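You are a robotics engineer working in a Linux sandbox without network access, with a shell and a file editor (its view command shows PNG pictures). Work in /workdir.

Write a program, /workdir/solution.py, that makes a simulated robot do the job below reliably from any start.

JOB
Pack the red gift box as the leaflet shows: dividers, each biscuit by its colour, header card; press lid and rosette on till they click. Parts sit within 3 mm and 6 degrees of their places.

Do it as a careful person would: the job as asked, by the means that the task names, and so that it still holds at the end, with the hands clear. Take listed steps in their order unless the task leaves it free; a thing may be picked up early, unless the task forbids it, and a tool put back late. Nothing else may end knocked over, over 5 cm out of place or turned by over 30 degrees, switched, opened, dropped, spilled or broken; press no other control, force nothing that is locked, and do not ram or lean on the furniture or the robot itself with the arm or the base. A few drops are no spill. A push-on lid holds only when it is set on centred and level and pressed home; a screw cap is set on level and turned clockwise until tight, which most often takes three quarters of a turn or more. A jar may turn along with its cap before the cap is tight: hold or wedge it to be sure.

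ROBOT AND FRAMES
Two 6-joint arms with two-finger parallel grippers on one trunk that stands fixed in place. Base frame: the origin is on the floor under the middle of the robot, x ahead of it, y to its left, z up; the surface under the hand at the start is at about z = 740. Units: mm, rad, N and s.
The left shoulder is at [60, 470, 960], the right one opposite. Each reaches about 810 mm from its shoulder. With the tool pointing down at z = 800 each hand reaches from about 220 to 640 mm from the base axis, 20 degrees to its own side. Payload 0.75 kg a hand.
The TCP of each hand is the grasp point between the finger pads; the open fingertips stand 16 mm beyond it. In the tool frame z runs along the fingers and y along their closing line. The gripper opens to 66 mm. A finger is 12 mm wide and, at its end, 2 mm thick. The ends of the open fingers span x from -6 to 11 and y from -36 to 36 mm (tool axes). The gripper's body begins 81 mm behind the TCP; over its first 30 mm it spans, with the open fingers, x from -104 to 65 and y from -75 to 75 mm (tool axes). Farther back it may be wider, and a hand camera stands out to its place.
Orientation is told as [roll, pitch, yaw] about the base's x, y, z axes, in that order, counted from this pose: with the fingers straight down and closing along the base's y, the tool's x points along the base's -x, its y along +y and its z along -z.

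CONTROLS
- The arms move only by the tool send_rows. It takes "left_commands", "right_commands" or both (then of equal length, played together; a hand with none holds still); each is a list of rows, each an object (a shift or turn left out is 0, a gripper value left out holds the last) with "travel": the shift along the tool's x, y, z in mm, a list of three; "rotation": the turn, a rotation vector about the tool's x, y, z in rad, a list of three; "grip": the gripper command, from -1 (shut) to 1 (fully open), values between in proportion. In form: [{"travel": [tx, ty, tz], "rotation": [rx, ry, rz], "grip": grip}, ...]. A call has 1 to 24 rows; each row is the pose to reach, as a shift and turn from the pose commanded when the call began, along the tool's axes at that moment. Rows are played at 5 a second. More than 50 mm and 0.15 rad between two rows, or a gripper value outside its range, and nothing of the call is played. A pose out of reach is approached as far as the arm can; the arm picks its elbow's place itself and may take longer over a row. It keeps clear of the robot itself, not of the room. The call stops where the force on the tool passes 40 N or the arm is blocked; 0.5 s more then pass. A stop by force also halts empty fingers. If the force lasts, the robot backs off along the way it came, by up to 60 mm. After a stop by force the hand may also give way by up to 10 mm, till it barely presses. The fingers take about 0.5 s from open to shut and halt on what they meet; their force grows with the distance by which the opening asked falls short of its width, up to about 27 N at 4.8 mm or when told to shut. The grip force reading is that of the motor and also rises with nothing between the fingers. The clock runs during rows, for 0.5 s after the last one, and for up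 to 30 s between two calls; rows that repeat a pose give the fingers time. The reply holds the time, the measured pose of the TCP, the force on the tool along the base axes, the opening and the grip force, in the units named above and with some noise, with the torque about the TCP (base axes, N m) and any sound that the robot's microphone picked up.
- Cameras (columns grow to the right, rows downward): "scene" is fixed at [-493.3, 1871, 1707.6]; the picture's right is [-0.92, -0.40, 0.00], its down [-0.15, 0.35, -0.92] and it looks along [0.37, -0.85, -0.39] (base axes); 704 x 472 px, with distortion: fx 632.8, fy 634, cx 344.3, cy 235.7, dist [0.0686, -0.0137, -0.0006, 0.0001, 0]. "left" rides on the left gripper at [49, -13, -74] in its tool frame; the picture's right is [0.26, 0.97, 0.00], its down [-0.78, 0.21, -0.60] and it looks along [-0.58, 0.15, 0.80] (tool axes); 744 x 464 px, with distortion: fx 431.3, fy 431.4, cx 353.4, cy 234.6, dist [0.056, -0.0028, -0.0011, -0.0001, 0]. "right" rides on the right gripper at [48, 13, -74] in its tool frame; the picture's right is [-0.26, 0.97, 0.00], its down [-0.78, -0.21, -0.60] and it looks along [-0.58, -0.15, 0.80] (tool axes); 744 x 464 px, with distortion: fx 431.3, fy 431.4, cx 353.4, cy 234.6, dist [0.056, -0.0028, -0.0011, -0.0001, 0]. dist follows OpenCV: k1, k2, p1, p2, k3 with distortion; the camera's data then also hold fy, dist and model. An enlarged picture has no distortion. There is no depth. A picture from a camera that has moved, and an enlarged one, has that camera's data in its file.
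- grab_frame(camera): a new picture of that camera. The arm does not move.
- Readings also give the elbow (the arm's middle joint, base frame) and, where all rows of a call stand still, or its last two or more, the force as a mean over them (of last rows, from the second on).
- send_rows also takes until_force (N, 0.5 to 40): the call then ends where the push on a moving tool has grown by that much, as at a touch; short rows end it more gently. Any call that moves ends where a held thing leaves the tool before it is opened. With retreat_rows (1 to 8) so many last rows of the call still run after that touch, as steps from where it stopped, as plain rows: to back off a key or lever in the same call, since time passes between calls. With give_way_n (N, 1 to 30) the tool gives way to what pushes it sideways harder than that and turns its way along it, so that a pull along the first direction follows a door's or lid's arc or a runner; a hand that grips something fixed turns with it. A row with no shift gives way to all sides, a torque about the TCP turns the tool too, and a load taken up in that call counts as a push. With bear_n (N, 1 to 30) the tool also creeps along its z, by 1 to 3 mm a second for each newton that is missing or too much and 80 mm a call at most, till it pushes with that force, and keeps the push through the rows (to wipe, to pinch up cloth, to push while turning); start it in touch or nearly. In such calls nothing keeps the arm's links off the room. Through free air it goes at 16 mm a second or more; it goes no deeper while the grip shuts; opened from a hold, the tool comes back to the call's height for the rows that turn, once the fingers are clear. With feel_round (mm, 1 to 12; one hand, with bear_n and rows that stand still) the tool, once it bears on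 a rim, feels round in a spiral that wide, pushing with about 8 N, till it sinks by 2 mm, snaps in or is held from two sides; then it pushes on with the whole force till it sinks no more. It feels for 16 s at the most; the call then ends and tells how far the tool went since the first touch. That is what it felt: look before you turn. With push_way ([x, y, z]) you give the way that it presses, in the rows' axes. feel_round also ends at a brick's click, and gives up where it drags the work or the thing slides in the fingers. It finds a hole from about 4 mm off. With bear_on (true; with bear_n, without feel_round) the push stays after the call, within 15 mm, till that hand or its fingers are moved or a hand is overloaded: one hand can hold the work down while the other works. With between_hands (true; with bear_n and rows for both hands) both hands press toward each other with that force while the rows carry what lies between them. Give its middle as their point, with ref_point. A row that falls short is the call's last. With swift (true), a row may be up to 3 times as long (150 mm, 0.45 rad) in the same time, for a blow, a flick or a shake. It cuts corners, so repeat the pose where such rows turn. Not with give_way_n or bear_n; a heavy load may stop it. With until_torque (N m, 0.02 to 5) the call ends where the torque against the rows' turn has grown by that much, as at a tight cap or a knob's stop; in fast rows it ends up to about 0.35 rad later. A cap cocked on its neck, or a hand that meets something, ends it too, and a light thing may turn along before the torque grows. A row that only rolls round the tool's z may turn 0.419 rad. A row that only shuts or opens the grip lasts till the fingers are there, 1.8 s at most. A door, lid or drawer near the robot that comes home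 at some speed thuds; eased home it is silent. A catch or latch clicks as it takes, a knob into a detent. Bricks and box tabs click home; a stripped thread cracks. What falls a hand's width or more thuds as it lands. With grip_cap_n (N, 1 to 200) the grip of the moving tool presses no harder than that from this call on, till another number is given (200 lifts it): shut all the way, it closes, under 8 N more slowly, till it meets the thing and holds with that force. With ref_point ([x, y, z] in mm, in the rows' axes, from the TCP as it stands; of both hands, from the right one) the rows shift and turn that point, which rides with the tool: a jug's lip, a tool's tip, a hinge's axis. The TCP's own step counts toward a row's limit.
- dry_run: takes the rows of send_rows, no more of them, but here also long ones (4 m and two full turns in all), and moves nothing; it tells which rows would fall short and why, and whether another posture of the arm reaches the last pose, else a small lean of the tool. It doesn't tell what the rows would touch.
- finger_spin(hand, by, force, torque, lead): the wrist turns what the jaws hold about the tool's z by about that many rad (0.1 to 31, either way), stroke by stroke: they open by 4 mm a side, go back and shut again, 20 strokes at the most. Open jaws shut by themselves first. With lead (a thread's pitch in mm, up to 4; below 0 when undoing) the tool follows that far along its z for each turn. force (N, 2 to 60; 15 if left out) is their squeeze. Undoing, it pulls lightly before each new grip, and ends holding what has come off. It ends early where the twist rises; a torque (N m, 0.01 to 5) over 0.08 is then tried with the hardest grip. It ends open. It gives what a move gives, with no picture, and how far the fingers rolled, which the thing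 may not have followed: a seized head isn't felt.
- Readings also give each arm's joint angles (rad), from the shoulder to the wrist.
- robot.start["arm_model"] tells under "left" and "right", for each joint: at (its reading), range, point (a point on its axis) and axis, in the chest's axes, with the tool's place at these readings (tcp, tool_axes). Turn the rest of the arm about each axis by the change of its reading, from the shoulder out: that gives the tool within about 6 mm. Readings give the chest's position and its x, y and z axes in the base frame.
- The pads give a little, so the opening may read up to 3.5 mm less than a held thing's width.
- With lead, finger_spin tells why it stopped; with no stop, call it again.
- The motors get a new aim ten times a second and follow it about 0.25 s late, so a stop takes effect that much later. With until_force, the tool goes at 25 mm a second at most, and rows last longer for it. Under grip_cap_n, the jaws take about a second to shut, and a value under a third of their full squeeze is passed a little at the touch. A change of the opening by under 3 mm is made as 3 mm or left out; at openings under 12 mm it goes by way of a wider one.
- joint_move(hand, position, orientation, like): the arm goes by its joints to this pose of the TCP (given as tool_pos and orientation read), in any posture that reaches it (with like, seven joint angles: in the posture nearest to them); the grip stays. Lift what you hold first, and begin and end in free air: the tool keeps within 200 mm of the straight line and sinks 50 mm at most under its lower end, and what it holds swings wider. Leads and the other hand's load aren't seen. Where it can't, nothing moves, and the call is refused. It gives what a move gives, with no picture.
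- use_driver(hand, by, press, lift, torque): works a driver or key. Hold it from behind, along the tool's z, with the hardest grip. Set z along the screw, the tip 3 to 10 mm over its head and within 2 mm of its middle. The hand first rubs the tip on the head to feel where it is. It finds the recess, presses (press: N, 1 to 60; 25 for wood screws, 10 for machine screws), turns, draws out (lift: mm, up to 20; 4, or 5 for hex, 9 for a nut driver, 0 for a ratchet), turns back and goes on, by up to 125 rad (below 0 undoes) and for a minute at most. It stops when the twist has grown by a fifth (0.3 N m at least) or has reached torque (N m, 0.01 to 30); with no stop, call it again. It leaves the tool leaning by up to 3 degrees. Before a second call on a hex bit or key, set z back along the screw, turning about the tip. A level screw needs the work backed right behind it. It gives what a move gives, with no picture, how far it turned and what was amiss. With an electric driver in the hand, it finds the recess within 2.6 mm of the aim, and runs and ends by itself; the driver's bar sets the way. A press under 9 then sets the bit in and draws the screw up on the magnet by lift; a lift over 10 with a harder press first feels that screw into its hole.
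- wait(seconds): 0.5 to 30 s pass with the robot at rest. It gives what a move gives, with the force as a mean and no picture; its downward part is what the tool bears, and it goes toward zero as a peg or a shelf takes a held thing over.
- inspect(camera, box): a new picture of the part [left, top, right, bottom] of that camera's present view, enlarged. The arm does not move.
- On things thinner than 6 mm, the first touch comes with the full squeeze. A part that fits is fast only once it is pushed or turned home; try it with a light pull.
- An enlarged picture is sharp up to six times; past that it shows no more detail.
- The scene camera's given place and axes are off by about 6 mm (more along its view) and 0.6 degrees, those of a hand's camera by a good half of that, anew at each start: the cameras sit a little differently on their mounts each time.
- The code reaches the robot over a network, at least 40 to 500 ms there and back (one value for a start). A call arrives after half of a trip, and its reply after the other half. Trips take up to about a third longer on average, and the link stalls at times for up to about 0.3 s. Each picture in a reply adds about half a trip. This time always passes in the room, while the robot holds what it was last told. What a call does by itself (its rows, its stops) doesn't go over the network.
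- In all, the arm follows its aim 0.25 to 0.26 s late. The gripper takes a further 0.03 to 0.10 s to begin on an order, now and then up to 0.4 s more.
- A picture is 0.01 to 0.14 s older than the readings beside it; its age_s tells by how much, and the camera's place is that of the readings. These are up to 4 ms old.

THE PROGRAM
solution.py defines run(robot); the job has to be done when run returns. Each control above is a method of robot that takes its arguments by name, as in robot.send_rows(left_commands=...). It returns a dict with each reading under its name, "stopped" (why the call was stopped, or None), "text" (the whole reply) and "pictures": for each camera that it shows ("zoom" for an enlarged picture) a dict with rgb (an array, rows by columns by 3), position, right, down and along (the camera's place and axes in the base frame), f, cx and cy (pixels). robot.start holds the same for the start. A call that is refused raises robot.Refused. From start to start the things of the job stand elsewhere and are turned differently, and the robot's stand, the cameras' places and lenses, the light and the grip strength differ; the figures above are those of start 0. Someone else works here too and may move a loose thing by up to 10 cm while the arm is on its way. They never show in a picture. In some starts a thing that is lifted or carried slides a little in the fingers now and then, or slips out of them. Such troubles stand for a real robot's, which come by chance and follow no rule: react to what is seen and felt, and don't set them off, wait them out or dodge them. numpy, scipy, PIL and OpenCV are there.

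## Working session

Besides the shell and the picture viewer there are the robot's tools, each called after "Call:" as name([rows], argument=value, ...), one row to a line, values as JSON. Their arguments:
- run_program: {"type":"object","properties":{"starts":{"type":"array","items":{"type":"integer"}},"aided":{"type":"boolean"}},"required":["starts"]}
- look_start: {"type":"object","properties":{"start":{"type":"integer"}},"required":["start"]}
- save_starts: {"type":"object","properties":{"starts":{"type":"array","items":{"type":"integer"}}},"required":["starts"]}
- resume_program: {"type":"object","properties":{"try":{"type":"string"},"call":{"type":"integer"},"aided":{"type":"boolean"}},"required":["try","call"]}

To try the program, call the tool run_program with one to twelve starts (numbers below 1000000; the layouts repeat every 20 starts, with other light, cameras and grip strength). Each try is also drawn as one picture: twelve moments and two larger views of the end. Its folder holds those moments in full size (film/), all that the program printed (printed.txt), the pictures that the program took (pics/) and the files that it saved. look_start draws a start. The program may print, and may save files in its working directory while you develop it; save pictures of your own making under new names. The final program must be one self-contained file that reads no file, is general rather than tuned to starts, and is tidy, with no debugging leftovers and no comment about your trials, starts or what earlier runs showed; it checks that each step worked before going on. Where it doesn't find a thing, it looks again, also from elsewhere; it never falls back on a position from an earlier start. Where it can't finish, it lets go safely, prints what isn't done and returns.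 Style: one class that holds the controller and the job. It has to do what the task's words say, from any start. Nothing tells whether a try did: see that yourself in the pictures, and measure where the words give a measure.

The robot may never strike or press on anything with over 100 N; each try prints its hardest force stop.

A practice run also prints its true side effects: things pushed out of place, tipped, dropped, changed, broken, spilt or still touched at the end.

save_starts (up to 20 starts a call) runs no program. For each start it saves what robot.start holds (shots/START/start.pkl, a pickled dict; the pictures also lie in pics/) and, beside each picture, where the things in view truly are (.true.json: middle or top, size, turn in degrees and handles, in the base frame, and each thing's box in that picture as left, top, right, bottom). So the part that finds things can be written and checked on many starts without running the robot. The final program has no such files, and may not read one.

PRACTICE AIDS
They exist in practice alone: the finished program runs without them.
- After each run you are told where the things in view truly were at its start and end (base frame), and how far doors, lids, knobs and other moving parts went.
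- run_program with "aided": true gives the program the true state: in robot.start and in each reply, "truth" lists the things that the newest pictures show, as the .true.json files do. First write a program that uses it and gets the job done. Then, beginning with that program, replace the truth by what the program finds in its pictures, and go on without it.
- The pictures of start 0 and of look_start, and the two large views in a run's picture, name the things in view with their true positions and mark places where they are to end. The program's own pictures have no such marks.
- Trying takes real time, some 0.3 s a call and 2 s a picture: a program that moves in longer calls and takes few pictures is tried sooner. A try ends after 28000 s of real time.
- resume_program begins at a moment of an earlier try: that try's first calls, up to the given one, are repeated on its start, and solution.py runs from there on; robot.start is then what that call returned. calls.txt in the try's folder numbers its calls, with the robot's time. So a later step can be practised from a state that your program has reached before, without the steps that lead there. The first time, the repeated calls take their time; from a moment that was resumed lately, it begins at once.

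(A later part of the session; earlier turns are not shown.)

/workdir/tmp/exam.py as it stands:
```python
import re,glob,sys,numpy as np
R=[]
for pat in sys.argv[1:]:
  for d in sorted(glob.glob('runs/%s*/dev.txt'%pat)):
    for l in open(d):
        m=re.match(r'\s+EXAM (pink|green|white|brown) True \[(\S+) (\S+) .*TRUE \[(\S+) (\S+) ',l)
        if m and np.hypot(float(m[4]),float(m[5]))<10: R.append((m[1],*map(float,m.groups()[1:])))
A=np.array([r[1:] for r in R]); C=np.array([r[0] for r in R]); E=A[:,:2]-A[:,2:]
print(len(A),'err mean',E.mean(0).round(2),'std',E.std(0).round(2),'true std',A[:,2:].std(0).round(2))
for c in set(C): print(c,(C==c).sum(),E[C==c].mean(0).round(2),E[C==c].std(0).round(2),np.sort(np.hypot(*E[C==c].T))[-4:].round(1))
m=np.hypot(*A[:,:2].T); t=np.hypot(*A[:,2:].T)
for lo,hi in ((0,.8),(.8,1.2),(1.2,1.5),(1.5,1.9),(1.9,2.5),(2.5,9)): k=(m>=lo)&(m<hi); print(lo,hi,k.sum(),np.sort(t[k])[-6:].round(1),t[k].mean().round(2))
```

```bash
cd /workdir; python tmp/exam.py 064; python tmp/exam.py 063 064; for s in 101 118; do echo == $s; grep -n "EXAM\|STROKE\|OFFSET\|Trouble\|SINKS" runs/064_start$s/dev.txt | cut -c1-200 | tail -75; done; cat tmp/drift2.py tmp/fin.py
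```

```text
238 err mean [-0.37 -0.09] std [0.59 0.61] true std [1.48 1.34]
white 63 [-0.45 -0.07] [0.54 0.65] [1.5 1.6 1.8 1.9]
green 67 [-0.29 -0.14] [0.57 0.58] [1.5 1.6 1.6 1.8]
brown 68 [-0.45 -0.06] [0.6  0.67] [1.7 1.8 1.8 2.3]
pink 40 [-0.26 -0.12] [0.63 0.49] [1.3 1.4 1.4 1.6]
0 0.8 56 [1.5 1.5 1.5 1.5 1.6 1.7] 0.77
0.8 1.2 39 [1.7 1.8 1.8 1.9 2.1 2.6] 1.04
1.2 1.5 22 [1.8 1.9 1.9 1.9 2.  2.1] 1.25
1.5 1.9 30 [2.  2.1 2.1 2.1 2.2 2.6] 1.55
1.9 2.5 25 [2.2 2.3 2.4 2.5 2.9 3.5] 1.83
2.5 9 66 [4.1 4.3 4.3 4.4 4.4 4.8] 3.06
238 err mean [-0.37 -0.09] std [0.59 0.61] true std [1.48 1.34]
pink 40 [-0.26 -0.12] [0.63 0.49] [1.3 1.4 1.4 1.6]
brown 68 [-0.45 -0.06] [0.6  0.67] [1.7 1.8 1.8 2.3]
white 63 [-0.45 -0.07] [0.54 0.65] [1.5 1.6 1.8 1.9]
green 67 [-0.29 -0.14] [0.57 0.58] [1.5 1.6 1.6 1.8]
0 0.8 56 [1.5 1.5 1.5 1.5 1.6 1.7] 0.77
0.8 1.2 39 [1.7 1.8 1.8 1.9 2.1 2.6] 1.04
1.2 1.5 22 [1.8 1.9 1.9 1.9 2.  2.1] 1.25
1.5 1.9 30 [2.  2.1 2.1 2.1 2.2 2.6] 1.55
1.9 2.5 25 [2.2 2.3 2.4 2.5 2.9 3.5] 1.83
2.5 9 66 [4.1 4.3 4.3 4.4 4.4 4.8] 3.06
== 101
370:OFFSET [ 1.8 -2.4  0. ]
399:OFFSET [ 2.7 -1.3  0. ]
445:   EXAM brown False [-0.2 -0.4 -0.1 | -0.0 -0.0 -45.0] TRUE [-0.4 -1.2 0.0] 1.3
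446:   EXAM pink True [0.7 -3.0 -0.1 | 0.0 0.0 -45.0] TRUE [0.9 -2.2 0.0] 2.4
447:   EXAM pink True [0.9 -2.8 -0.0 | -0.0 0.0 -45.0] TRUE [1.6 -2.0 0.0] 2.6
448:   EXAM green True [-1.2 -1.0 -0.0 | 0.0 -0.0 -45.0] TRUE [-0.1 -1.0 0.0] 1.0
449:   EXAM green True [-2.4 -0.5 0.0 | 0.0 -0.0 -45.0] TRUE [-2.4 0.2 0.0] 2.4
450:   EXAM white True [0.9 -3.3 0.0 | -0.0 -0.0 45.0] TRUE [1.9 -2.7 0.0] 3.3
461:   STROKE pink [-0.64  2.96  0.  ] 13
469:   STROKE pink [-0.84  2.79  0.  ] 10
482:   STROKE green [1.24 1.   0.  ] 15
492:   STROKE green [ 2.37  0.51 -0.  ] 11
503:   STROKE white [-0.87  3.32 -0.  ] 12
511:   EXAM brown False [-0.2 -0.4 -0.1 | -0.0 -0.0 -45.0] TRUE [-0.4 -1.3 0.0] 1.3
512:   EXAM pink True [1.2 -1.6 -0.0 | 0.0 0.0 -0.0] TRUE [1.9 -1.2 0.0] 2.3
513:   EXAM pink True [1.0 -2.4 -0.0 | -0.0 -0.0 -0.0] TRUE [1.6 -2.0 0.0] 2.6
514:   EXAM green True [-0.1 -0.4 -0.0 | 0.0 0.0 0.0] TRUE [0.9 0.0 0.0] 0.9
515:   EXAM green True [-2.2 -1.1 -0.0 | 0.0 0.0 -0.0] TRUE [-2.4 -0.8 0.0] 2.5
516:   EXAM white True [-0.3 -3.3 -0.0 | 0.0 0.0 -0.0] TRUE [0.9 -2.7 0.0] 2.9
525:   STROKE pink [-1.2   1.61  0.  ] 11
538:   STROKE pink [-0.98  2.43  0.  ] 15
546:   STROKE green [2.22 1.12 0.  ] 9
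557:   STROKE white [0.31 3.32 0.  ] 12
564:   EXAM brown True [-0.1 -1.0 -0.1 | -0.0 -0.0 -45.0] TRUE [-0.4 -1.3 0.0] 1.3
565:   EXAM pink False [0.0 0.0 0.0 | 0.0 0.0 0.0] TRUE [1.9 0.7 0.0] 2.0
566:   EXAM pink True [-0.5 -1.8 -0.0 | -0.0 0.0 0.0] TRUE [-0.4 -1.0 0.0] 1.1
567:   EXAM green True [-3.2 -2.7 -0.0 | 0.0 0.0 -0.0] TRUE [-2.4 -1.7 0.0] 3.0
568:   EXAM white True [1.1 -0.9 -0.0 | 0.0 0.0 -0.0] TRUE [1.9 0.3 0.0] 1.9
579:   STROKE pink [0.5  1.76 0.  ] 13
589:   STROKE green [3.26 2.69 0.  ] 11
594:   EXAM pink False [0.0 0.0 0.0 | 0.0 0.0 0.0] TRUE [1.8 0.7 0.0] 1.9
595:   EXAM pink True [-0.4 -1.4 -0.0 | -0.0 0.0 -0.0] TRUE [-0.5 -1.0 0.0] 1.1
596:   EXAM green True [-1.8 -1.0 -0.0 | 0.0 0.0 -0.0] TRUE [-1.5 0.3 0.0] 1.5
607:   STROKE green [1.86 0.96 0.  ] 12
611:   EXAM pink False [0.0 0.0 0.0 | 0.0 0.0 0.0] TRUE [1.9 0.8 0.0] 2.0
612:   EXAM green True [-1.7 -1.6 -0.0 | 0.0 0.0 -0.0] TRUE [-1.4 -0.8 0.0] 1.6
622:   STROKE green [1.73 1.59 0.  ] 11
626:   EXAM pink False [0.0 0.0 0.0 | 0.0 0.0 0.0] TRUE [1.9 0.8 0.0] 2.0
627:   EXAM green True [-2.8 -2.9 -0.0 | 0.0 0.0 0.0] TRUE [-2.4 -1.8 0.0] 2.9
638:   STROKE green [2.83 2.91 0.  ] 12
642:   EXAM pink False [0.0 0.0 0.0 | 0.0 0.0 0.0] TRUE [1.9 0.8 0.0] 2.0
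643:   EXAM green True [-3.5 -3.2 -0.0 | -0.0 0.0 -0.0] TRUE [-3.4 -2.8 0.0] 4.4
656:   STROKE green [3.56 3.2  0.  ] 13
660:   EXAM pink False [0.0 0.0 0.0 | 0.0 0.0 0.0] TRUE [1.9 0.8 0.0] 2.0
661:   EXAM green True [-1.2 -2.1 -0.0 | -0.0 0.0 0.0] TRUE [-0.4 -0.7 0.0] 0.8
670:   STROKE green [1.17 2.09 0.  ] 12
671:Trouble: a biscuit is not seen to lie in its place
679:   EXAM green True [-0.4 -1.0 -0.0 | -0.0 -0.0 45.0] TRUE [0.1 -0.2 0.0] 0.2
680:   EXAM white False [-1.2 0.3 0.0 | -0.0 0.0 45.0] TRUE [1.3 -0.2 0.0] 1.4
681:   EXAM white True [-0.7 -1.7 -0.0 | -0.0 0.0 45.0] TRUE [0.1 -1.0 0.0] 1.0
682:   EXAM brown True [-0.7 0.6 0.0 | -0.0 -0.0 45.0] TRUE [0.3 1.0 0.0] 1.1
683:   EXAM brown True [2.3 -1.8 0.1 | -0.0 -0.0 45.0] TRUE [3.1 -0.8 0.0] 3.2
684:   EXAM pink True [-0.3 -0.2 0.1 | -0.0 -0.0 45.0] TRUE [-47.7 1.0 0.0] 47.7
695:   STROKE white [0.69 1.75 0.  ] 13
708:   STROKE brown [-2.31  1.76 -0.  ] 14
713:   EXAM white False [-1.2 0.3 0.0 | -0.0 0.0 45.0] TRUE [1.4 -0.2 0.0] 1.4
714:   EXAM white True [-0.8 -1.5 -0.0 | 0.0 0.0 0.0] TRUE [0.1 -1.0 0.0] 1.0
715:   EXAM brown True [1.2 -2.2 -0.0 | 0.0 0.0 -0.0] TRUE [2.1 -0.7 0.0] 2.3
726:   STROKE white [0.85 1.53 0.  ] 11
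737:   STROKE brown [-1.17  2.18  0.  ] 12
742:   EXAM white False [-1.2 0.3 0.0 | -0.0 0.0 45.0] TRUE [1.5 -0.3 0.0] 1.5
743:   EXAM white True [0.4 0.4 -0.0 | 0.0 0.0 0.0] TRUE [1.1 1.0 0.0] 1.5
744:   EXAM brown True [-0.7 -2.3 -0.0 | 0.0 0.0 -0.0] TRUE [0.2 -0.7 0.0] 0.7
753:   STROKE brown [0.7  2.31 0.  ] 9
757:   EXAM white False [-1.2 0.3 0.0 | -0.0 0.0 45.0] TRUE [1.4 -0.3 0.0] 1.4
758:   EXAM brown True [-2.1 -2.7 -0.0 | 0.0 0.0 -0.0] TRUE [-0.9 -0.7 0.0] 1.1
769:   STROKE brown [2.14 2.69 0.  ] 11
773:   EXAM white False [-1.2 0.3 0.0 | -0.0 0.0 45.0] TRUE [1.5 -0.3 0.0] 1.5
774:   EXAM brown True [-1.0 -1.0 -0.0 | 0.0 0.0 -0.0] TRUE [0.2 0.3 0.0] 0.3
778:   EXAM white True [0.0 -0.4 0.0 | -0.0 0.0 45.0] TRUE [1.5 -0.3 0.0] 1.5
797:   SINKS 6.5 True height 8.2
800:   SINKS 0 True height 1.8
821:   SINKS -4 True height 0.7
844:   SINKS 8 True height 9.9
847:   SINKS -1 True height 2.7
== 118
34:   SINKS 29 True height 25.4
38:   SINKS 20 True height 18.2
41:   SINKS 0 True height 3.2
61:   SINKS 29 True height 26.2
65:   SINKS 20 True height 16.0
68:   SINKS 0 True height 0.4
97:   SINKS 23 True height 20.2
101:   SINKS 9 True height 10.0
104:   SINKS 0 True height -1.6
124:   SINKS 23 True height 23.3
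128:   SINKS 9 True height 2.6
131:   SINKS 0 True height -0.3
151:   SINKS 23 True height 21.9
155:   SINKS 9 True height 5.7
158:   SINKS 0 True height 3.9
328:OFFSET [-2.42 -1.78  0.  ]
346:OFFSET [2.88 0.85 0.  ]
375:OFFSET [-0.49 -2.96  0.  ]
421:   EXAM brown False [0.1 -0.3 -0.0 | -0.0 0.0 -45.0] TRUE [-0.5 0.7 0.0] 0.8
422:   EXAM pink True [0.2 -0.2 0.0 | 0.0 0.0 -45.0] TRUE [0.8 -0.3 0.0] 0.9
423:   EXAM pink True [2.5 -2.2 -0.1 | 0.0 -0.0 -45.0] TRUE [2.5 -2.0 0.0] 3.2
424:   EXAM green True [-0.3 -0.1 -0.0 | -0.0 0.0 -45.0] TRUE [-0.2 -0.0 0.0] 0.2
425:   EXAM green True [-2.1 -1.2 -0.1 | -0.0 0.0 -45.0] TRUE [-1.5 -0.7 0.0] 1.6
426:   EXAM white True [3.0 1.0 0.0 | 0.0 -0.0 -45.0] TRUE [3.8 0.4 0.0] 3.8
435:   STROKE pink [-2.46  2.2   0.  ] 17
445:   STROKE green [2.11 1.14 0.  ] 12
458:   STROKE white [-3.03 -0.99 -0.  ] 16
465:   EXAM brown True [-0.0 1.1 -0.0 | -0.0 -0.0 -45.0] TRUE [-0.4 0.8 0.0] 0.8
466:   EXAM pink True [0.2 -1.7 0.0 | 0.0 -0.0 -0.0] TRUE [0.7 -2.0 0.0] 2.1
467:   EXAM green True [-2.5 -0.6 -0.0 | -0.0 0.0 0.0] TRUE [-1.3 -0.8 0.0] 1.6
468:   EXAM white True [1.9 2.5 0.0 | 0.0 -0.0 0.0] TRUE [2.9 2.3 0.0] 3.6
479:   STROKE pink [-0.2   1.73 -0.  ] 19
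488:   STROKE green [2.46 0.58 0.  ] 17
501:   STROKE white [-1.94 -2.5  -0.  ] 21
507:   EXAM pink True [0.8 -0.9 0.0 | -0.0 -0.0 -0.0] TRUE [0.4 -1.0 0.0] 1.1
508:   EXAM green True [-1.0 -1.0 -0.0 | 0.0 0.0 0.0] TRUE [-0.6 -0.6 0.0] 0.8
509:   EXAM white True [2.1 1.5 0.0 | 0.0 0.0 0.0] TRUE [2.8 1.4 0.0] 3.1
518:   STROKE white [-2.16 -1.44 -0.  ] 15
522:   EXAM white True [3.3 2.1 0.0 | -0.0 0.0 -0.0] TRUE [3.8 1.4 0.0] 4.1
535:   STROKE white [-3.33 -2.04 -0.  ] 16
539:   EXAM white True [4.4 1.0 0.0 | 0.0 0.0 -0.0] TRUE [4.8 0.4 0.0] 4.8
552:   STROKE white [-4.43 -1.   -0.  ] 17
556:   EXAM white True [1.6 0.7 0.0 | -0.0 0.0 -0.0] TRUE [1.8 0.4 0.0] 1.8
565:   EXAM green True [-0.5 -0.2 0.0 | 0.0 0.0 -45.0] TRUE [0.2 -0.4 0.0] 0.4
566:   EXAM white True [-0.4 0.4 0.0 | -0.0 -0.0 45.0] TRUE [0.5 -0.4 0.0] 0.6
567:   EXAM white True [-0.6 0.4 0.0 | -0.0 0.0 -45.0] TRUE [0.2 0.0 0.0] 0.2
568:   EXAM brown True [0.4 0.4 -0.1 | 0.0 0.0 45.0] TRUE [1.5 0.0 0.0] 1.5
569:   EXAM brown True [-0.3 -3.8 -0.0 | 0.0 -0.0 45.0] TRUE [1.2 -3.6 0.0] 3.8
570:   EXAM pink True [-0.0 0.1 -0.0 | -0.0 -0.0 45.0] TRUE [-46.5 0.0 0.0] 46.5
580:   STROKE brown [0.32 3.81 0.  ] 11
584:   EXAM brown True [-0.0 -2.9 -0.0 | 0.0 0.0 0.0] TRUE [1.2 -2.7 0.0] 2.9
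593:   STROKE brown [0.04 2.91 0.  ] 12
597:   EXAM brown True [0.3 -1.0 -0.0 | 0.0 0.0 0.0] TRUE [1.1 -0.7 0.0] 1.4
616:   SINKS 6.5 True height 10.2
632:Trouble: the right arm met something on its way
633:Trouble: the lid is not between the fingers
651:   SINKS -4 True height 1.3
674:   SINKS 8 True height 11.1
677:   SINKS -1 True height 4.1
import sys,glob,pickle,re,numpy as np
exec(open('tmp/drift.py').read().split("if __name__")[0])
for pat in sys.argv[1:]:
    for d in sorted(glob.glob('runs/%s*'%pat)):
        try: V,M=pickle.load(open(d+'/log.pkl','rb'))
        except: continue
        if 'step19' not in M: continue
        txt=open(d+'/dev.txt').read()
        R=[(v['call'],row(v['truth'] or [])) for v in V]; R=[(c,r) for c,r in R if r and r[1]>=10]
        def at(c0):
            x=[r for c,r in R if c<=c0]; return x[-1] if x else None
        snaps=[int(x) for x in re.findall(r'call (\d+) .*heard: snap',txt)]
        pts=[at(M['step17'][0]) if 'step17' in M else None,at(M['step18'][0]) if 'step18' in M else None,at(snaps[-1]-1),at(10**9)]
        s=d[5:]+' '
        for a,b in zip(pts,pts[1:]):
            s+=' | box %4.1f %4.1f bis %4.1f %4.1f'%(*(b[0]-a[0]),*(b[2]-a[2])) if a and b else ' | %27s'%'-'
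        print(s,'max %.1f'%pts[-1][3],' '.join(re.findall(r'PRESS (\d \[.*?\])',txt)),re.findall(r'PICK rosette None (\w+)',txt)[-1])
import sys,glob,pickle,numpy as np
sys.argv=sys.argv
exec(open('tmp/off.py').read())
def final(run):
    V,M=load(run); T=V[-1]['truth']; job=job_at(M['end'][1]); 
    # use the newest truth that lists each thing
    for v in V[::-1]:
        T=v['truth']
        if sum('divider' in t['name'] for t in T)==5 and sum('biscuit' in t['name'] for t in T)>=10: break
    B=job.box(); D=[]
    for t in T:
        if 'divider' in t['name']:
            p=carry(inverse(B),t['centre'])[:2]; D.append(p-np.array([np.sign(p[0])*24,0] if 'long' in t['name'] else [0,np.round(p[1]/48)*48]))
    e=np.mean(D,0); out=[]
    for t in T:
        if 'biscuit' in t['name']:
            p=carry(inverse(B),t['centre'])[:2]-e; q=np.array([np.round(p[0]/48)*48,np.round((p[1]-24)/48)*48+24]); out.append((*q,*(p-q)))
    return np.array(out),np.array(D)-e,T
if __name__=='__main__':
  A=[]
  for pat in sys.argv[1:]:
    for d in sorted(glob.glob('runs/%s*'%pat)):
        if 'The box is packed' not in open(d+'/dev.txt').read(): continue
        o,D,T=final(d.split('/')[1]); n=np.hypot(o[:,2],o[:,3]); A.append(o)
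        print(d,len(o),np.sort(n)[::-1][:4].round(1),'div',np.abs(D).max().round(1), 'strokes',open(d+'/dev.txt').read().count('STROKE'))
  A=np.vstack(A); n=np.hypot(A[:,2],A[:,3]); print(len(n),'rms',A[:,2:].std(0),'mean',A[:,2:].mean(0),[(t,int((n>t).sum())) for t in(1.5,2,2.5,3)])
  print(T[0],T[6])
```

```bash
cd /workdir; cat src/job4.py src/job5.py; cat tmp/hooks.py
```

```text
    # ------------------------------------------------------------ the job

    def stopovers(self, kind):
        """Poses at which a part can go from one hand to the other: in the air for a divider, else on a bare spot."""
        if kind in FLAT:
            return [self.box() @ meeting for meeting in MEETINGS if kind in DIVIDERS]
        depth, swing = self.box()[0, 3] - 135, (0.6, 0.2, 0.9)[self.surveys % 3]
        views = [self.overlook(arm, (depth, arm.side * 60), arm.side * swing, 0.33) for arm in self.arms]
        spots = bare_spots([view for view in views if view], ((depth + 35, 0), (130, 220)), kind.half[0] + 9)
        blocks = self.obstacles()[1:]
        return [pose((*spot[:2], TABLE + kind.half[2])) for spot in spots
                if clearance(spot[None], blocks) > kind.half[0] + 15 and clearance(spot[None] + 70 * Z, blocks) > 40]

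    def easiest(self, things, target, extra=0.0):
        plan = cheapest(self.plan(thing, self.where(thing), target, self.arms) for thing in things)
        if plan:
            plan.cost += extra
        return plan

    def relay(self, things, stopover, place):
        """A plan by which one hand brings a part to the stopover for the other to take it to the place; or None."""
        first = self.easiest(things, stopover)
        if first is None:
            return None
        source = self.box() @ first.place
        giver = self.joints_for(first.arm, source @ first.grasp @ inverse(TIPS)) if in_air(stopover) else None
        second = self.plan(first.thing, source, self.box() @ place, [self.other(first.arm)], giver)
        if second is None:
            return None
        if in_air(stopover):
            first.meeting, first.place, first.cost = first.place, place, first.cost - first.thing.kind.offer[0][1]
        first.cost = max(first.cost, second.cost) + RELAY
        return first

    def choose(self, step):
        """The easiest plan that takes a loose part to the step's place, or on its way there; or None."""
        things = self.candidates(step)
        things = [thing for thing in things if thing.packed and distance(thing.pose, step.place) < 24] or things
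        plan = cheapest(self.easiest(things, self.box() @ leaned(step.place, lean), lean_cost(lean))
                        for lean in (CARD_LEANS if step.kind is CARD else [0.0]))
        if things and (plan is None or plan.cost > EASY + (step.kind is not SHORT) * RELAY):
            relays = filter(None, (self.relay(things, stopover, step.place) for stopover in self.stopovers(step.kind)))
            plan = cheapest([plan, *itertools.islice(relays, 9)])
        return plan

    def deliver(self, plan):
        """Sets the held part at the plan's place."""
        if plan.meeting is not None:
            self.hand_over(plan)
        if not self.in_box(self.box() @ plan.place):
            self.set_down(plan.arm, plan.place)
        elif plan.thing.kind in DIVIDERS:
            self.insert(plan.arm, plan.place)
        elif plan.thing.kind is BISCUIT:
            self.lower(plan.arm, plan.place)
        elif plan.thing.kind is CARD:
            self.tuck(plan.arm, plan.place)
        else:
            self.press_on(plan.arm, plan.place)

    def attempt(self, action, *arguments):
        """Tells whether the action went well."""
        try:
            action(*arguments)
            return True
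        except (RuntimeError, self.robot.Refused) as trouble:
            print(f"Trouble: {trouble}")
            return False

    def carry_out(self, plan):
        """Tells whether the part got to the plan's place. One that cannot be set there is put back, unless flat."""
        thing = plan.thing
        if self.attempt(self.pick, plan) and self.attempt(self.deliver, plan):
            return True
        for tries in range(1, 5):
            self.failures.append(plan)
            self.withdraw(plan.arm, 20.0)
            if not (thing.arm and self.attempt(self.check_grip, thing.arm)):
                return False
            if tries > 2 and thing.kind not in FLAT:
                self.set_down(thing.arm, inverse(self.box()) @ plan.source)
                return False
            if self.attempt(self.deliver, plan):
                return True
        if thing.arm:
            raise RuntimeError(f"the {thing.kind.name} could not be set down")
        return False

    def accomplish(self, step):
        for _ in range(10):
            self.search()
            if step.thing is not None:
                return
            plan = self.choose(step)
            if plan is None:
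                self.survey()
            elif self.carry_out(plan) and distance(plan.place, step.place) < 15:
                step.thing = plan.thing
                return
        raise RuntimeError(f"no {step.name} could be brought to its place")

    def pack(self):
        self.prepare()
        while self.surveys < 3 and not self.all_found():
            self.survey()
        biscuits = [step for step in self.steps if step.kind is BISCUIT]
        for step in self.steps:
            self.accomplish(step)
            if step is biscuits[-1]:
                for side in (1, -1):
                    self.attempt(self.centre_biscuits, [each for each in biscuits if side * each.place[1, 3] > 0])

    def let_go(self, arm):
        """Lowers what the hand holds till it touches, and opens the fingers."""
        rows = [{"travel": (-depth * self.tool(arm)[2, :3]).tolist()} for depth in np.linspace(5, 120, 24)]
        self.send(arm, rows, until_force=4)
        arm.stopped = True
        self.release(arm, arm.held.kind.opening)
        self.withdraw(arm)

    def work(self):
        """Does the job as far as it can be done, and takes the hands clear."""
        self.attempt(self.pack)
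        for arm in self.arms:
            if arm.held:
                self.attempt(self.let_go, arm)
            self.attempt(self.park, arm)
        undone = [step.name for step in self.steps if step.thing is None]
        print("Not done: " + ", ".join(undone) if undone else "The box is packed.")


def run(robot):
    GiftBoxPacker(robot).work()


# ======== development hooks
import io, pickle, time, traceback, os, sys
np.set_printoptions(precision=2, suppress=True, linewidth=200)
DEV = Record(n=0, calls=0, views=[], job=None, t=0.0, truth=None, quiet=False)
_print = print
def yaw_of(frame): return np.arctan2(frame[1, 0] - frame[0, 1], frame[0, 0] + frame[1, 1])
def print(*a, **k):
    if DEV.job is None: return _print(*a, **k)
    with open('dev.txt', 'a') as f: _print(*a, **k, file=f)
def draw(view, res=None):
    im = np.clip(view.rgb, 0, 255).astype(np.uint8)[:, :, ::-1].copy()
    for i, (v, outline, placed) in enumerate(res.items if res else []):
        if v is not view: continue
        for e in outline(inverse(placed)[:3, 3]):
            for p in project(v, carry(placed, e.points)):
                if abs(p).max() < 3000: cv2.circle(im, tuple(int(a) for a in p * 8), 6, (255, 255, 0), -1, cv2.LINE_AA, 3)
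        for p, e in zip(res.matches[i].pixels, res.errors[i]):
            cv2.circle(im, tuple(int(a) for a in p * 8), 9, (0, 255, 0) if abs(e) < 1.2 else (255, 0, 255), -1, cv2.LINE_AA, 3)
    return im[::-1, ::-1]
_fit = fit
def fit(*a, **k):
    r = _fit(*a, **k)
    vs = []
    for v, _, _ in r.items:
        if not any(v is w for w in vs): vs.append(v)
    f = sys._getframe(1); who = f.f_code.co_name + '<' + f.f_back.f_code.co_name
    if DEV.job is not None:
        for v in vs: cv2.imwrite('fit_%03d.jpg' % v.n, draw(v, r), [1, 85])
    DEV.fit = 'v%s %d/%d rest %d/%d s%.0f' % (getattr(vs[0], 'n', -1), r.hits[:len(vs),0].sum(), r.expected[:len(vs),0].sum(), r.hits[len(vs):,0].sum(), r.expected[len(vs):,0].sum(), r.strain) + ' %d%%' % (100*np.min((r.hits[:len(vs)].sum(0)+1.5)/(r.expected[:len(vs)].sum(0)+1e-3)))
    if not DEV.quiet and not who.startswith('sight<') and not who.endswith('overlook'): print('   fit', who, DEV.fit)
    return r
class Spy:
    def __init__(s, robot): s._r = robot; s.start = robot.start; s.Refused = robot.Refused
    def __getattr__(s, name):
        def call(**k):
            r = getattr(s._r, name)(**k); DEV.calls += 1; DEV.t = r.get('t', DEV.t)
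            if r.get('truth'): DEV.truth = r['truth']
            DEV.last = r
            if r.get('stopped') or any(w in r['text'].lower() for w in ('sound', 'click', 'thud', 'short', 'hear')): print('   call', DEV.calls, name, 'stopped:', r.get('stopped'), '|', ' '.join(l for l in r['text'].splitlines() if not l.startswith(('left_', 'right_', 'chest', 't:')))[:300])
            return r
        return call
_snap = GiftBoxPacker.snap
def snap(self, arm, *a, **k):
    v = _snap(self, arm, *a, **k); v.n = DEV.n; DEV.n += 1
    if DEV.job is not None:
        cv2.imwrite('view_%03d.png' % v.n, np.clip(v.rgb / arm.balance, 0, 255).round().astype(np.uint8)[:, :, ::-1])
        DEV.views.append(dict(n=v.n, arm=arm.name, joints=v.joints, gap=v.gap, focal=v.focal, centre=v.centre, balance=arm.balance, camera=v.camera,
                              call=DEV.calls, who=sys._getframe(1).f_code.co_name, truth=DEV.truth, state=dump(self)))
    return v
GiftBoxPacker.snap = snap
def wrap(name, after):
    f = getattr(GiftBoxPacker, name, None)
    if f is None: return
    def g(self, *a, **k):
        c = DEV.calls; r = f(self, *a, **k)
        if DEV.job is not None: after(self, r, DEV.calls - c, *a, **k)
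        return r
    setattr(GiftBoxPacker, name, g)
def six(d): return '[%.1f %.1f %.1f | %.1f %.1f %.1f]' % (*d[:3], *np.degrees(d[3:]))
def force(arm): return np.round(DEV.last.get(arm.name + '_ft_force', [0, 0, 0]), 0)
if 1: wrap('settle', lambda s, r, n, arm, goal, *a, **k: print('   settle', n, r, six(difference(s.tool(arm), goal))))
wrap('slide', lambda s, r, n, arm, goal, *a, **k: print('   slide', r, six(difference(s.tool(arm), goal)), force(arm), 'gap %.1f' % arm.gap, 'call', DEV.calls))
wrap('sight', lambda s, r, n, t, *a, **k: print('   sight', r, DEV.fit, 'in box', six(six_of(inverse(s.box()) @ s.where(t))), 'in hand ' + six(difference(t.pose, inverse(DEV.plan.grasp))) if t.arm and hasattr(DEV, 'plan') else ''))
_pick = GiftBoxPacker.pick
def pick(self, plan):
    DEV.plan = plan; g = plan.grasp
    print('PICK', plan.thing.kind.name, plan.thing.colour, plan.arm.name, 'cost %.1f' % plan.cost, 'at', plan.source[:2, 3], 'MEET' if plan.meeting is not None else '', 'to', plan.place[:3, 3], 'offset', g[1, 3], 'tilt %.2f' % np.arccos(-g[2, 2]), 'call', DEV.calls, 'view', DEV.n)
    return _pick(self, plan)
GiftBoxPacker.pick = pick
def show(job):
    B = inverse(job.box())
    print('box', job.box()[:2, 3], 'leaflet', (B @ job.leaflet)[:2, 3], '%.0f' % np.degrees(yaw_of(B @ job.leaflet)))
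    print(' '.join('%s(%.0f %.0f %.0f)' % (t.colour or t.kind.name[:5], *job.where(t)[:2, 3], np.degrees(yaw_of(job.where(t)))) for t in job.things))
def dump(job):
    d = {k: v for k, v in vars(job).items() if k not in ('robot', 'album') and not callable(v)}
    lens = [(a.lens.rgb, a.lens.free) for a in job.arms]
    for a in job.arms: a.lens.rgb = a.lens.free = None
    try:
        f = io.BytesIO(); p = pickle.Pickler(f); p.persistent_id = lambda o: o.name if any(o is k for k in KINDS) else None
        p.dump(d); return f.getvalue()
    finally:
        for a, l in zip(job.arms, lens): a.lens.rgb, a.lens.free = l
def restore(job, blob):
    u = pickle.Unpickler(io.BytesIO(blob)); u.persistent_load = lambda n: [k for k in KINDS if k.name == n][0]
    job.clicks = 0; job.failures = []; job.lost = []; vars(job).update(u.load()); job.album = []
    old = getattr(job, 'steps', []); job.steps = leaflet_steps()
    for a, b in zip(old, job.steps):
        b.thing = getattr(a, 'thing', None)
        if getattr(a, 'done', False): b.thing = min((t for t in job.things if t.packed and t.kind is b.kind), key=lambda t: np.linalg.norm((t.pose - b.place)[:3, 3]))
    for a in job.arms: a.lens.rgb = np.zeros((464, 744, 3), np.uint8); a.load = 0.0
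wrap('note', lambda s, r, n, *a: show(s))
wrap('sinks', lambda s, r, n, arm, place, stage: print('   SINKS', stage[0], r, 'height %.1f' % s.height(arm.held, place)))
_close = GiftBoxPacker.close_on
def close_on(self, plan):
    DEV.plan = plan; g = plan.grasp
    if plan.thing.arm: print('TAKE', plan.arm.name, 'cost %.1f' % plan.cost, 'offset', g[1, 3], 'tilt %.2f' % np.arccos(-g[2, 2]), 'call', DEV.calls, 'view', DEV.n)
    return _close(self, plan)
GiftBoxPacker.close_on = close_on
def examined(s, r, n, things):
    for t in things:
        st = min(s.steps, key=lambda st: np.linalg.norm((st.place - t.pose)[:3, 3]) + 99 * (st.kind is not t.kind))
        print('   EXAM', t.colour or t.kind.name, any(t is u for u in r), six(difference(t.pose, st.place)), true_miss(s, t, st.place))
wrap('examine', examined)
wrap('stroke', lambda s, r, n, t, p, shift: print('   STROKE', t.colour, shift, n))
wrap('way_in', lambda s, r, n, *a: print('   WAY', r))
wrap('nudge', lambda s, r, n, arm, p, shift: print('   nudge', shift, six(six_of(inverse(s.box()) @ s.where(arm.held))), force(arm)))
_press = GiftBoxPacker.press
def press(self, arm, tool):
    T0, play, n = tool @ TIPS, self.play, DEV.calls; o = []
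    def spy(a, c):
        r = play(a, c); o.append('%s%s' % (np.round(difference(self.tool(arm) @ TIPS, T0)[:3], 1), force(arm))); return r
    self.play = spy
    try: _press(self, arm, tool)
    finally: del self.play
    print('   PRESS', DEV.calls - n, force(arm), 'tilt %.2f' % np.arccos(-T0[2, 2]), *o)
GiftBoxPacker.press = press
wrap('leave', lambda s, r, n, arm, t, place: print('   LEFT', t.colour or t.kind.name, True, six(difference(t.pose, place)), true_miss(s, t, place)))
def steps(job, upto=99):
    for i, step in enumerate(job.steps[:upto]):
        if step.thing is None: job.accomplish(step); mark(job, 'step%d' % i)
MARKS = {}
def mark(job, name):
    MARKS[name] = (DEV.calls, dump(job)); print('== mark', name, 'call', DEV.calls, 't %.0f' % DEV.t, 'view', DEV.n, 'cpu %.0f' % time.process_time())
def dev_run(robot, body, resume=None):
    if resume:
        job = GiftBoxPacker.__new__(GiftBoxPacker); job.robot = Spy(robot)
        DEV.calls, blob = pickle.load(open('/workdir/runs/%s/log.pkl' % resume[0], 'rb'))[1][resume[1]]; restore(job, blob); DEV.job = job
    else: job = DEV.job = GiftBoxPacker(Spy(robot))
    try: body(job)
    except Exception as e: print(''.join('  %s:%d\n' % (f.name, f.lineno) for f in traceback.extract_tb(e.__traceback__)), repr(e)); _print('EXC', repr(e)[:150])
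    MARKS['end'] = (DEV.calls, dump(job))
    pickle.dump((DEV.views, MARKS), open('log.pkl', 'wb'))
    print('calls', DEV.calls, 'views', DEV.n, 'cpu %.0f' % time.process_time())

def true_box():
    T = DEV.truth or []
    T = T.get('things', T) if isinstance(T, dict) else T
    D = [t for t in T if 'divider' in t['name'] and abs(t['centre'][2] - 758) < 1.5]
    B = DEV.job.box(); E = []
    for t in D:
        p = carry(inverse(B), t['centre'])[:2]
        if np.abs(p).max() > 70: continue
        q = np.array([np.sign(p[0]) * 24, 0] if 'long' in t['name'] else [0, np.round(p[1] / 48) * 48]); E.append(p - q)
    return T, B, (np.mean(E, 0) if len(E) > 2 else None)
def true_miss(job, thing, place):
    T, B, e = true_box()
    C = [carry(inverse(B), t['centre']) - place[:3, 3] for t in T if thing.kind.name in t['name'] and 'centre' in t]
    if e is None or not C: return ''
    c = min(C, key=np.linalg.norm) - np.r_[e, 0]
    return 'TRUE [%.1f %.1f %.1f] %.1f' % (*c, np.linalg.norm(c))
_acc = GiftBoxPacker.accomplish
def accomplish(self, step):
    i = [s is step for s in self.steps].index(True)
    if i == 0 and 'surveyed' not in MARKS: mark(self, 'surveyed')
    if step.thing is None: _acc(self, step); mark(self, 'step%d' % i)
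GiftBoxPacker.accomplish = accomplish
def resumed(job):
    job.prepare = lambda: None
    job.all_found = lambda: True
    job.work()
def auto(robot, cases):
    def off(case):
        job = GiftBoxPacker.__new__(GiftBoxPacker); restore(job, pickle.load(open('/workdir/runs/%s/log.pkl' % case[0], 'rb'))[1][case[1]][1])
        return sum(np.linalg.norm((forward(a, a.joints) - read_pose(robot.start, a.name))[:3, 3]) for a in job.arms)
    case = min(cases, key=off); _print(case[:2], 'off %.1f' % off(case))
    dev_run(robot, case[2], case[:2])
def upto(n):
    def body(job):
        for step in job.steps[:n + 1]: job.accomplish(step)
        for arm in job.arms: job.park(arm)
    return body
def centring(job):
    biscuits = [step for step in job.steps if step.kind is BISCUIT]
    for side in (1, -1): job.attempt(job.centre_biscuits, [each for each in biscuits if side * each.place[1, 3] > 0])
def slips(job, cases):
    """cases: {step index: (dx, dy, rise)}: the part is let fall from there on its first delivery into the box"""
    deliver = job.deliver
    def dropping(plan):
        i = next(i for i, s in enumerate(job.steps) if s.thing is None)
        if i in cases and plan.meeting is None and job.in_box(job.box() @ plan.place):
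            dx, dy, rise = cases.pop(i); arm = plan.arm
            job.go(arm, job.goal(arm, pose((dx, dy, 0)) @ plan.place, max(rise, HOVER)))
            if rise < HOVER: job.slide(arm, job.goal(arm, pose((dx, dy, 0)) @ plan.place, rise)); job.settle(arm, job.goal(arm, pose((dx, dy, 0)) @ plan.place, rise))
            job.set_opening(arm, plan.thing.kind.opening); job.set_opening(arm, plan.thing.kind.opening); arm.gap = 0.0
            print('SLIP', i, dx, dy, rise)
            job.grips, real = (lambda *a: False), job.grips
            try: job.withdraw(arm, 20.0); job.check_grip(arm)
            finally: del job.grips
        deliver(plan)
    job.deliver = dropping
```

```bash
cd /workdir; cat src/things.py | sed -n 1,260p
```

```text
# ---------------------------------------------------------------- the things

TABLE = 740.0
TABLE_TOP = (490.0, 0.0), (290.0, 620.0)
WORKPLACE = 238.0, 560.0
CELL = 1.5
GLANCING = 0.6
LEAFLET = Record(half_width=210.0, length=300.0, lean=0.525)
ICINGS = {"brown": is_brown, "pink": is_pink, "green": is_green, "white": is_white}
ICING_EDGES = {colour: white_edge if test is is_white else icing_edge(test) for colour, test in ICINGS.items()}
CARD_FRAME = 33.65, 31.7
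KNOB = 16.5
BISCUIT_RINGS = [(12.4, 2.5, 5.8), (11.5, -1.4, 6.7)]
ROSETTE_RINGS = [(18.3, 0.0, 3.4), (12.0, 7.0, 3.4), (9.0, -10.0, 3.4)]
FINGER = np.array([(-1, 0, 16), (8, 0, 16), (-1, 2, 16), (9, 2, 16),
                   (-25, 6, -48), (-25, 26, -48), (21, 28, -45), (18, 8, -45)])
BOX = Record(half=(74.1, 98.2), height=36.5, wall=3.0, floor=4.0, pitch=48.0, pocket=87.6, pocket_top=20.5)


def finger_outline(gap):
    """Edges of both fingers in the tool's frame."""
    def outline(eye):
        edges = []
        for side in (1, -1):
            def at(x, y, z):
                return x, side * (gap / 2 + y), z
            if side * eye[1] < gap / 2 - 4:
                edges.append(line(at(-1.98, 0.13, 14), at(-19.40, 4.98, -34), -X, dark_edge, spacing=2.0))
                edges.append(line(at(0, -0.07, 16), at(7, -0.07, 16), Z, dark_edge, spacing=1.0))
            edges.append(line(at(9.07, 2.59, 14), at(14.64, 14.86, -14), X, dark_edge, spacing=1.5))
        return edges
    return outline


def box_outline(eye):
    """The box's silhouette, without the pocket and without the foot of a wall that is seen at a glancing angle."""
    half_x, half_y = BOX.half
    edges = prism(eye, rectangle(half_x - 1, half_y - 1), Z, 1.5, BOX.height - 1, red_edge, bevel=1.0, trim=3.0)
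    for edge in edges:
        points, rays = edge.points, eye - edge.points
        outward = np.sum(rays * edge.outward * (1, 1, 0), 1)
        thin(edge, ((points[:, 0] < half_x - 3) | (np.abs(points[:, 1]) > 44))
             & ((points[:, 2] > 2) | (outward > GLANCING * rays[:, 2])))
    return edges


def divider_outline(thing, eye):
    """In the wooden rack only the upper part shows; in the box, or from the divider's own plane, only the top."""
    _, length, height = thing.kind.half
    corners = [(0, length, -height), (0, length, height), (0, -length, height), (0, -length, -height)]
    test = yellow_edge if thing.packed or thing.lodged or thing.arm else gold_edge
    edges = prism(eye, corners, X, -1.2, 1.2, test, spacing=2.5, trim=2.0)
    edgewise = abs(eye[0]) < 0.25 * np.linalg.norm(eye)
    lowest = height - 1 if thing.packed or thing.lodged or edgewise else -height - 1 if thing.arm else -8
    for edge in edges:
        thin(edge, edge.points[:, 2] > lowest)
    return edges


def card_outline(thing, eye):
    """Both edges of the frame that is printed on the face in view; in its stand or pocket, only the upper part."""
    face = np.sign(eye[0])
    corners = [np.array((face, y * CARD_FRAME[0], z * CARD_FRAME[1])) for y, z in ((1, -1), (1, 1), (-1, 1), (-1, -1))]
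    edges, lowest = [], -35 if thing.arm and not thing.lodged else -14
    for start, end in zip(corners, corners[1:] + corners[:1]):
        way = unit(end - start)
        for outward in (np.cross(way, X), np.cross(X, way)):
            edges.append(line(start + 2 * way + 0.5 * outward, end - 2 * way + 0.5 * outward,
                              outward, ink_edge, spacing=2.0))
    for edge in edges:
        thin(edge, (edge.points[:, 2] > lowest) & (abs(eye[0]) > 0.25 * np.linalg.norm(eye)))
    return edges


def biscuit_outline(thing, eye):
    """In the box, the lower half is lost in shadow."""
    return turned(eye, BISCUIT_RINGS[:1 if thing.packed else 2], ICING_EDGES[thing.colour], 0.8)


def lid_outline(thing, eye):
    rim = prism(eye, rectangle(*thing.kind.half[:2]), Z, -thing.kind.rest, 0.0, clear_edge, spacing=4.0, trim=6.0)
    return rim + turned(eye, [(8.0, 1.0, 1.0), (8.0, KNOB - 1.3, 1.0)], red_edge)


def rosette_outline(thing, eye):
    return turned(eye, ROSETTE_RINGS, yellow_edge, 0.8)


# ---------------------------------------------------------------- maps of the table

def colours_at(view, points):
    """The colours that a picture shows at these points, and where they count."""
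    seen = carry(inverse(view.camera), points)
    pixels = np.clip(project(view, seen), -100, 2000)
    return sample(view.rgb, pixels), (seen[..., 2] > 20) & (sample(view.free, pixels) > 0.99)


def level_grid(area, height, cell=CELL):
    """Points over an area, given as its middle and half its size: rows run along y, columns along x."""
    xs, ys = (middle + np.arange(-half, half + cell / 2, cell) for middle, half in zip(*area))
    return np.stack(np.broadcast_arrays(xs[None], ys[:, None], TABLE + height), -1)


def plan_view(view, points):
    """The picture laid on a level grid. It counts where the camera looks down on it steeply enough."""
    rgb, counts = colours_at(view, points)
    rays = view.camera[:3, 3] - points
    return rgb, counts & (np.hypot(rays[..., 0], rays[..., 1]) < 1.7 * rays[..., 2])


def blobs(views, area, heights, test, share=0.7):
    """Pose, length and width of each patch that passes the test at all these heights in this share of the pictures."""
    mask = True
    for height in heights:
        points, votes, seen = level_grid(area, height), 0, 0
        for view in views:
            rgb, counts = plan_view(view, points)
            votes, seen = votes + (grow(test(rgb) & counts, 3) & counts), seen + counts
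        mask = mask & (votes > share * seen)
    mask = cv2.morphologyEx(mask.astype(np.uint8), cv2.MORPH_CLOSE, np.ones((4, 4), np.uint8))
    for contour in cv2.findContours(mask, cv2.RETR_EXTERNAL, cv2.CHAIN_APPROX_SIMPLE)[0]:
        middle, size, angle = cv2.minAreaRect(contour)
        yaw = np.radians(angle - 90 * (size[0] > size[1]))
        place = points[0, 0] + CELL * np.r_[middle, 0] - (CELL / 2, CELL / 2, 0)
        yield pose(place, about(Z, (yaw + np.pi / 2) % np.pi - np.pi / 2)), CELL * max(size), CELL * min(size)


def edge_field(view, points):
    """Edges of a plan view as complex numbers that turn twice as fast as their normals, and where they count."""
    rgb, counts = plan_view(view, points)
    smooth = cv2.GaussianBlur(np.log(rgb + 20), (0, 0), 0.8)
    slope = cv2.Sobel(smooth, -1, 1, 0) + 1j * cv2.Sobel(smooth, -1, 0, 1)
    counts = ~grow(~counts, 3)
    return counts * np.sum(slope ** 2, -1) / (np.sum(np.abs(slope) ** 2, -1) + 0.25 ** 2), counts


def bare_spots(views, area, radius):
    """Places round which one of the pictures shows a plain surface, nearest to the robot's middle line first."""
    points = level_grid(area, 2.0)
    bare = np.zeros(points.shape[:2], bool)
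    for view in views:
        field, counts = edge_field(view, points)
        edges = np.hypot(cv2.blur(field.real, (3, 3)), cv2.blur(field.imag, (3, 3))) > 0.45
        plain = np.pad(counts & ~edges & is_white(plan_view(view, points)[0]), 1).astype(np.uint8)
        bare |= CELL * cv2.distanceTransform(plain, cv2.DIST_L2, 5)[1:-1, 1:-1] > radius
    return sorted(points[::8, ::8][bare[::8, ::8]], key=lambda point: point[0] + 1.5 * abs(point[1]))


def spot_box(views):
    """Where a red rectangle of the box's size fits best: its pose, and how well it fits."""
    cell, evidence = 5.0, 0.0
    points = level_grid(TABLE_TOP, 25.0, cell)
    for view in views:
        rgb, counts = colours_at(view, points)
        evidence = evidence + counts * np.where(is_red(rgb), 1.0, -1.0)
    evidence = np.clip(evidence, -1, 1).astype(np.float32)
    grid = np.stack(np.meshgrid(*[np.arange(-30, 31) * cell] * 2), -1)
    fits = []
    for yaw in np.radians(np.arange(-88, 90, 4)):
        beyond = np.max(np.abs(grid @ about(Z, yaw)[:2, :2]) - BOX.half, -1)
        kernel = np.select([beyond < 3, beyond < 25], [1.0, -0.5], 0.0).astype(np.float32)
        score = cv2.filter2D(np.maximum(evidence, 0), -1, kernel, borderType=cv2.BORDER_CONSTANT) \
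            + cv2.filter2D(np.minimum(evidence, 0), -1, np.maximum(kernel, 0) / 2, borderType=cv2.BORDER_CONSTANT)
        at = np.unravel_index(score.argmax(), score.shape)
        fits.append((pose((*points[at][:2], TABLE), about(Z, yaw)), score[at] / np.sum(kernel > 0) - 0.02 * abs(yaw)))
    return max(fits, key=lambda entry: entry[1])


def spot_leaflet(views, box):
    """The leaflet's pose: that of the leaning plane behind the box on which the pictures agree about the print."""
    grid = np.stack(np.broadcast_arrays(0.0, np.arange(-400.0, 401, 5)[None], np.arange(15.0, 170, 5)[:, None]), -1)

    def inks(frame, points):
        shown = [colours_at(view, carry(frame, points)) for view in views]
        counts = np.array([counts for _, counts in shown])
        ink = np.array([np.clip(redness(rgb), 0, 0.3) for rgb, _ in shown])
        mean = np.sum(ink * counts, 0) / np.maximum(counts.sum(0), 1)
        return mean, np.sum(np.abs(ink - mean) * counts, 0) / np.maximum(counts.sum(0), 1)

    frames = [box @ pose((behind, 0, 0), about(Z, yaw) @ about(Y, LEAFLET.lean))
              for behind in np.arange(100, 200, 6) for yaw in np.radians(np.arange(-9, 10, 3))]
    frame = min(frames, key=lambda frame: inks(frame, grid[:, 55:-55])[1].mean())
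    mean, spread = inks(frame, grid)
    printed = np.convolve(np.maximum(mean - 2 * spread, 0).sum(0), np.ones(int(2 * LEAFLET.half_width / 5) - 6), "same")
    return frame @ pose((0, np.mean(grid[0, printed > 0.99 * printed.max(), 1]), 0))


def spot_dividers(views, area, kind):
    """Along each golden line, a divider is the stretch of its length that is seen to end on both sides."""
    top, half, reach = kind.rest + kind.half[2] - 1, int(kind.half[1]), 220
    strip = np.stack(np.broadcast_arrays(np.arange(-6.0, 7)[None], np.arange(-reach, reach + 1.0)[:, None], 0), -1)
    middles = np.arange(half + 20, 2 * reach - half - 20)
    for frame, length, width in blobs(views, area, (top - 2, kind.rest - 2), is_gold, 0.55):
        if length > 60 and width < 28:
            frame = pose((*frame[:2, 3], TABLE + top), frame[:3, :3])
            shown = [plan_view(view, carry(frame, strip)) for view in views]
            votes = sum((is_gold(rgb) & counts).any(1) & counts.all(1) for rgb, counts in shown)
            seen = sum(counts.all(1) for _, counts in shown)
            inside, beyond = (np.convolve(np.where(seen, votes / np.maximum(seen, 1), unseen), np.ones(20) / 20, "same")
                              for unseen in (0, 1))
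            ends = np.array([inside[middles + side * (half - 9)] - beyond[middles + side * (half + 11)]
                             for side in (1, -1)])
            best = np.argmax(ends.sum(0))
            if ends[:, best].min() > 0.5 and inside[middles[best] - half + 15:middles[best] + half - 15].min() > 0.6:
                yield frame @ pose((0, middles[best] - reach, 0)), None


def spot_card(views, area, kind):
    """The card is found by the near edge of its wooden stand and by the cream that rises over it."""
    heights = kind.rest - 8, kind.rest + 26
    cream = [frame[:2, 3] for frame, length, _ in blobs(views, area, heights, is_cream) if length > 40]
    for frame, length, width in blobs(views, area, [8.0], is_wood):
        if 44 < length < 80 and 10 < width < 42 and any(np.linalg.norm(place - frame[:2, 3]) < 25 for place in cream):
            yield frame @ pose((10 - width / 2, 0, 0)), None


def spot_rosette(views, area, kind):
    for frame, length, width in blobs(views, area, [kind.rest], is_yellow):
        if 38 < width and length < 68:
            yield pose(frame[:3, 3]), None


def spot_lid(views, area, kind):
    """The lid is found by its knob; its yaw is that at which its rim lies on the most edges."""
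    for frame, length, width in blobs(views, area, [kind.rest + 7], is_red):
        if 10 < width < 23 and length < 36:
            points = level_grid((frame[:2, 3], (132, 132)), kind.rest - 2)
            field, counts = (sum(layers) for layers in zip(*(edge_field(view, points) for view in views)))
            field = field / np.maximum(counts, 1)
            rim = prism(1e4 * Z, rectangle(*kind.half[:2]), Z, 0, 0, None)
            on_rim = np.vstack([edge.points for edge in rim]) @ (1, 1j, 0)
            normals = np.vstack([edge.outward for edge in rim]) @ (1, 1j, 0)

            def score(yaw):
                cells = np.outer((0.98, 1.0, 1.02), on_rim) * np.exp(1j * yaw) / CELL + len(points) // 2 * (1 + 1j)
                found = field[np.rint(cells.imag).astype(int), np.rint(cells.real).astype(int)]
                return np.mean(np.max(np.real(found * np.conj(normals * np.exp(1j * yaw)) ** 2), 0))

            yaw = max(np.radians(np.arange(-90, 90)), key=score)
            if score(yaw) > 0.1:
                yield pose(frame[:3, 3], about(Z, yaw)), None


def spot_biscuits(views, area, kind):
    """Biscuits are found by their round edges, outside and at the hole, and named by their icing."""
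    points = level_grid(area, kind.rest + 1)
    steps = np.arange(-16, 17) * CELL
    offsets = steps[None] + 1j * steps[:, None]
    outer, inner = (np.exp(-((np.abs(offsets) - radius) / 2) ** 2) for radius in (18.8, 4.5))
    rims, double = 0.8 * outer / outer.sum() + 0.2 * inner / inner.sum(), np.exp(2j * np.angle(offsets))
    field, seen = (sum(layers) for layers in zip(*(edge_field(view, points) for view in views)))
    field = field / np.maximum(seen, 1)
    kernels = [rims * double * (1 + np.cos(np.angle(double) - way)) for way in np.radians([0, 90, 180, 270])]
    score = np.min([sum(cv2.filter2D(np.array(part(field), float), -1, part(kernel)) for part in (np.real, np.imag))
                    for kernel in kernels], 0)
    peaks = (score == cv2.dilate(score, np.ones((31, 31)))) & (score > 0.3)
    icing = np.array([11 * circle(48) + 5 * Z, 15 * circle(48) + 3 * Z])
    for place in points[peaks][np.argsort(-score[peaks])]:
```

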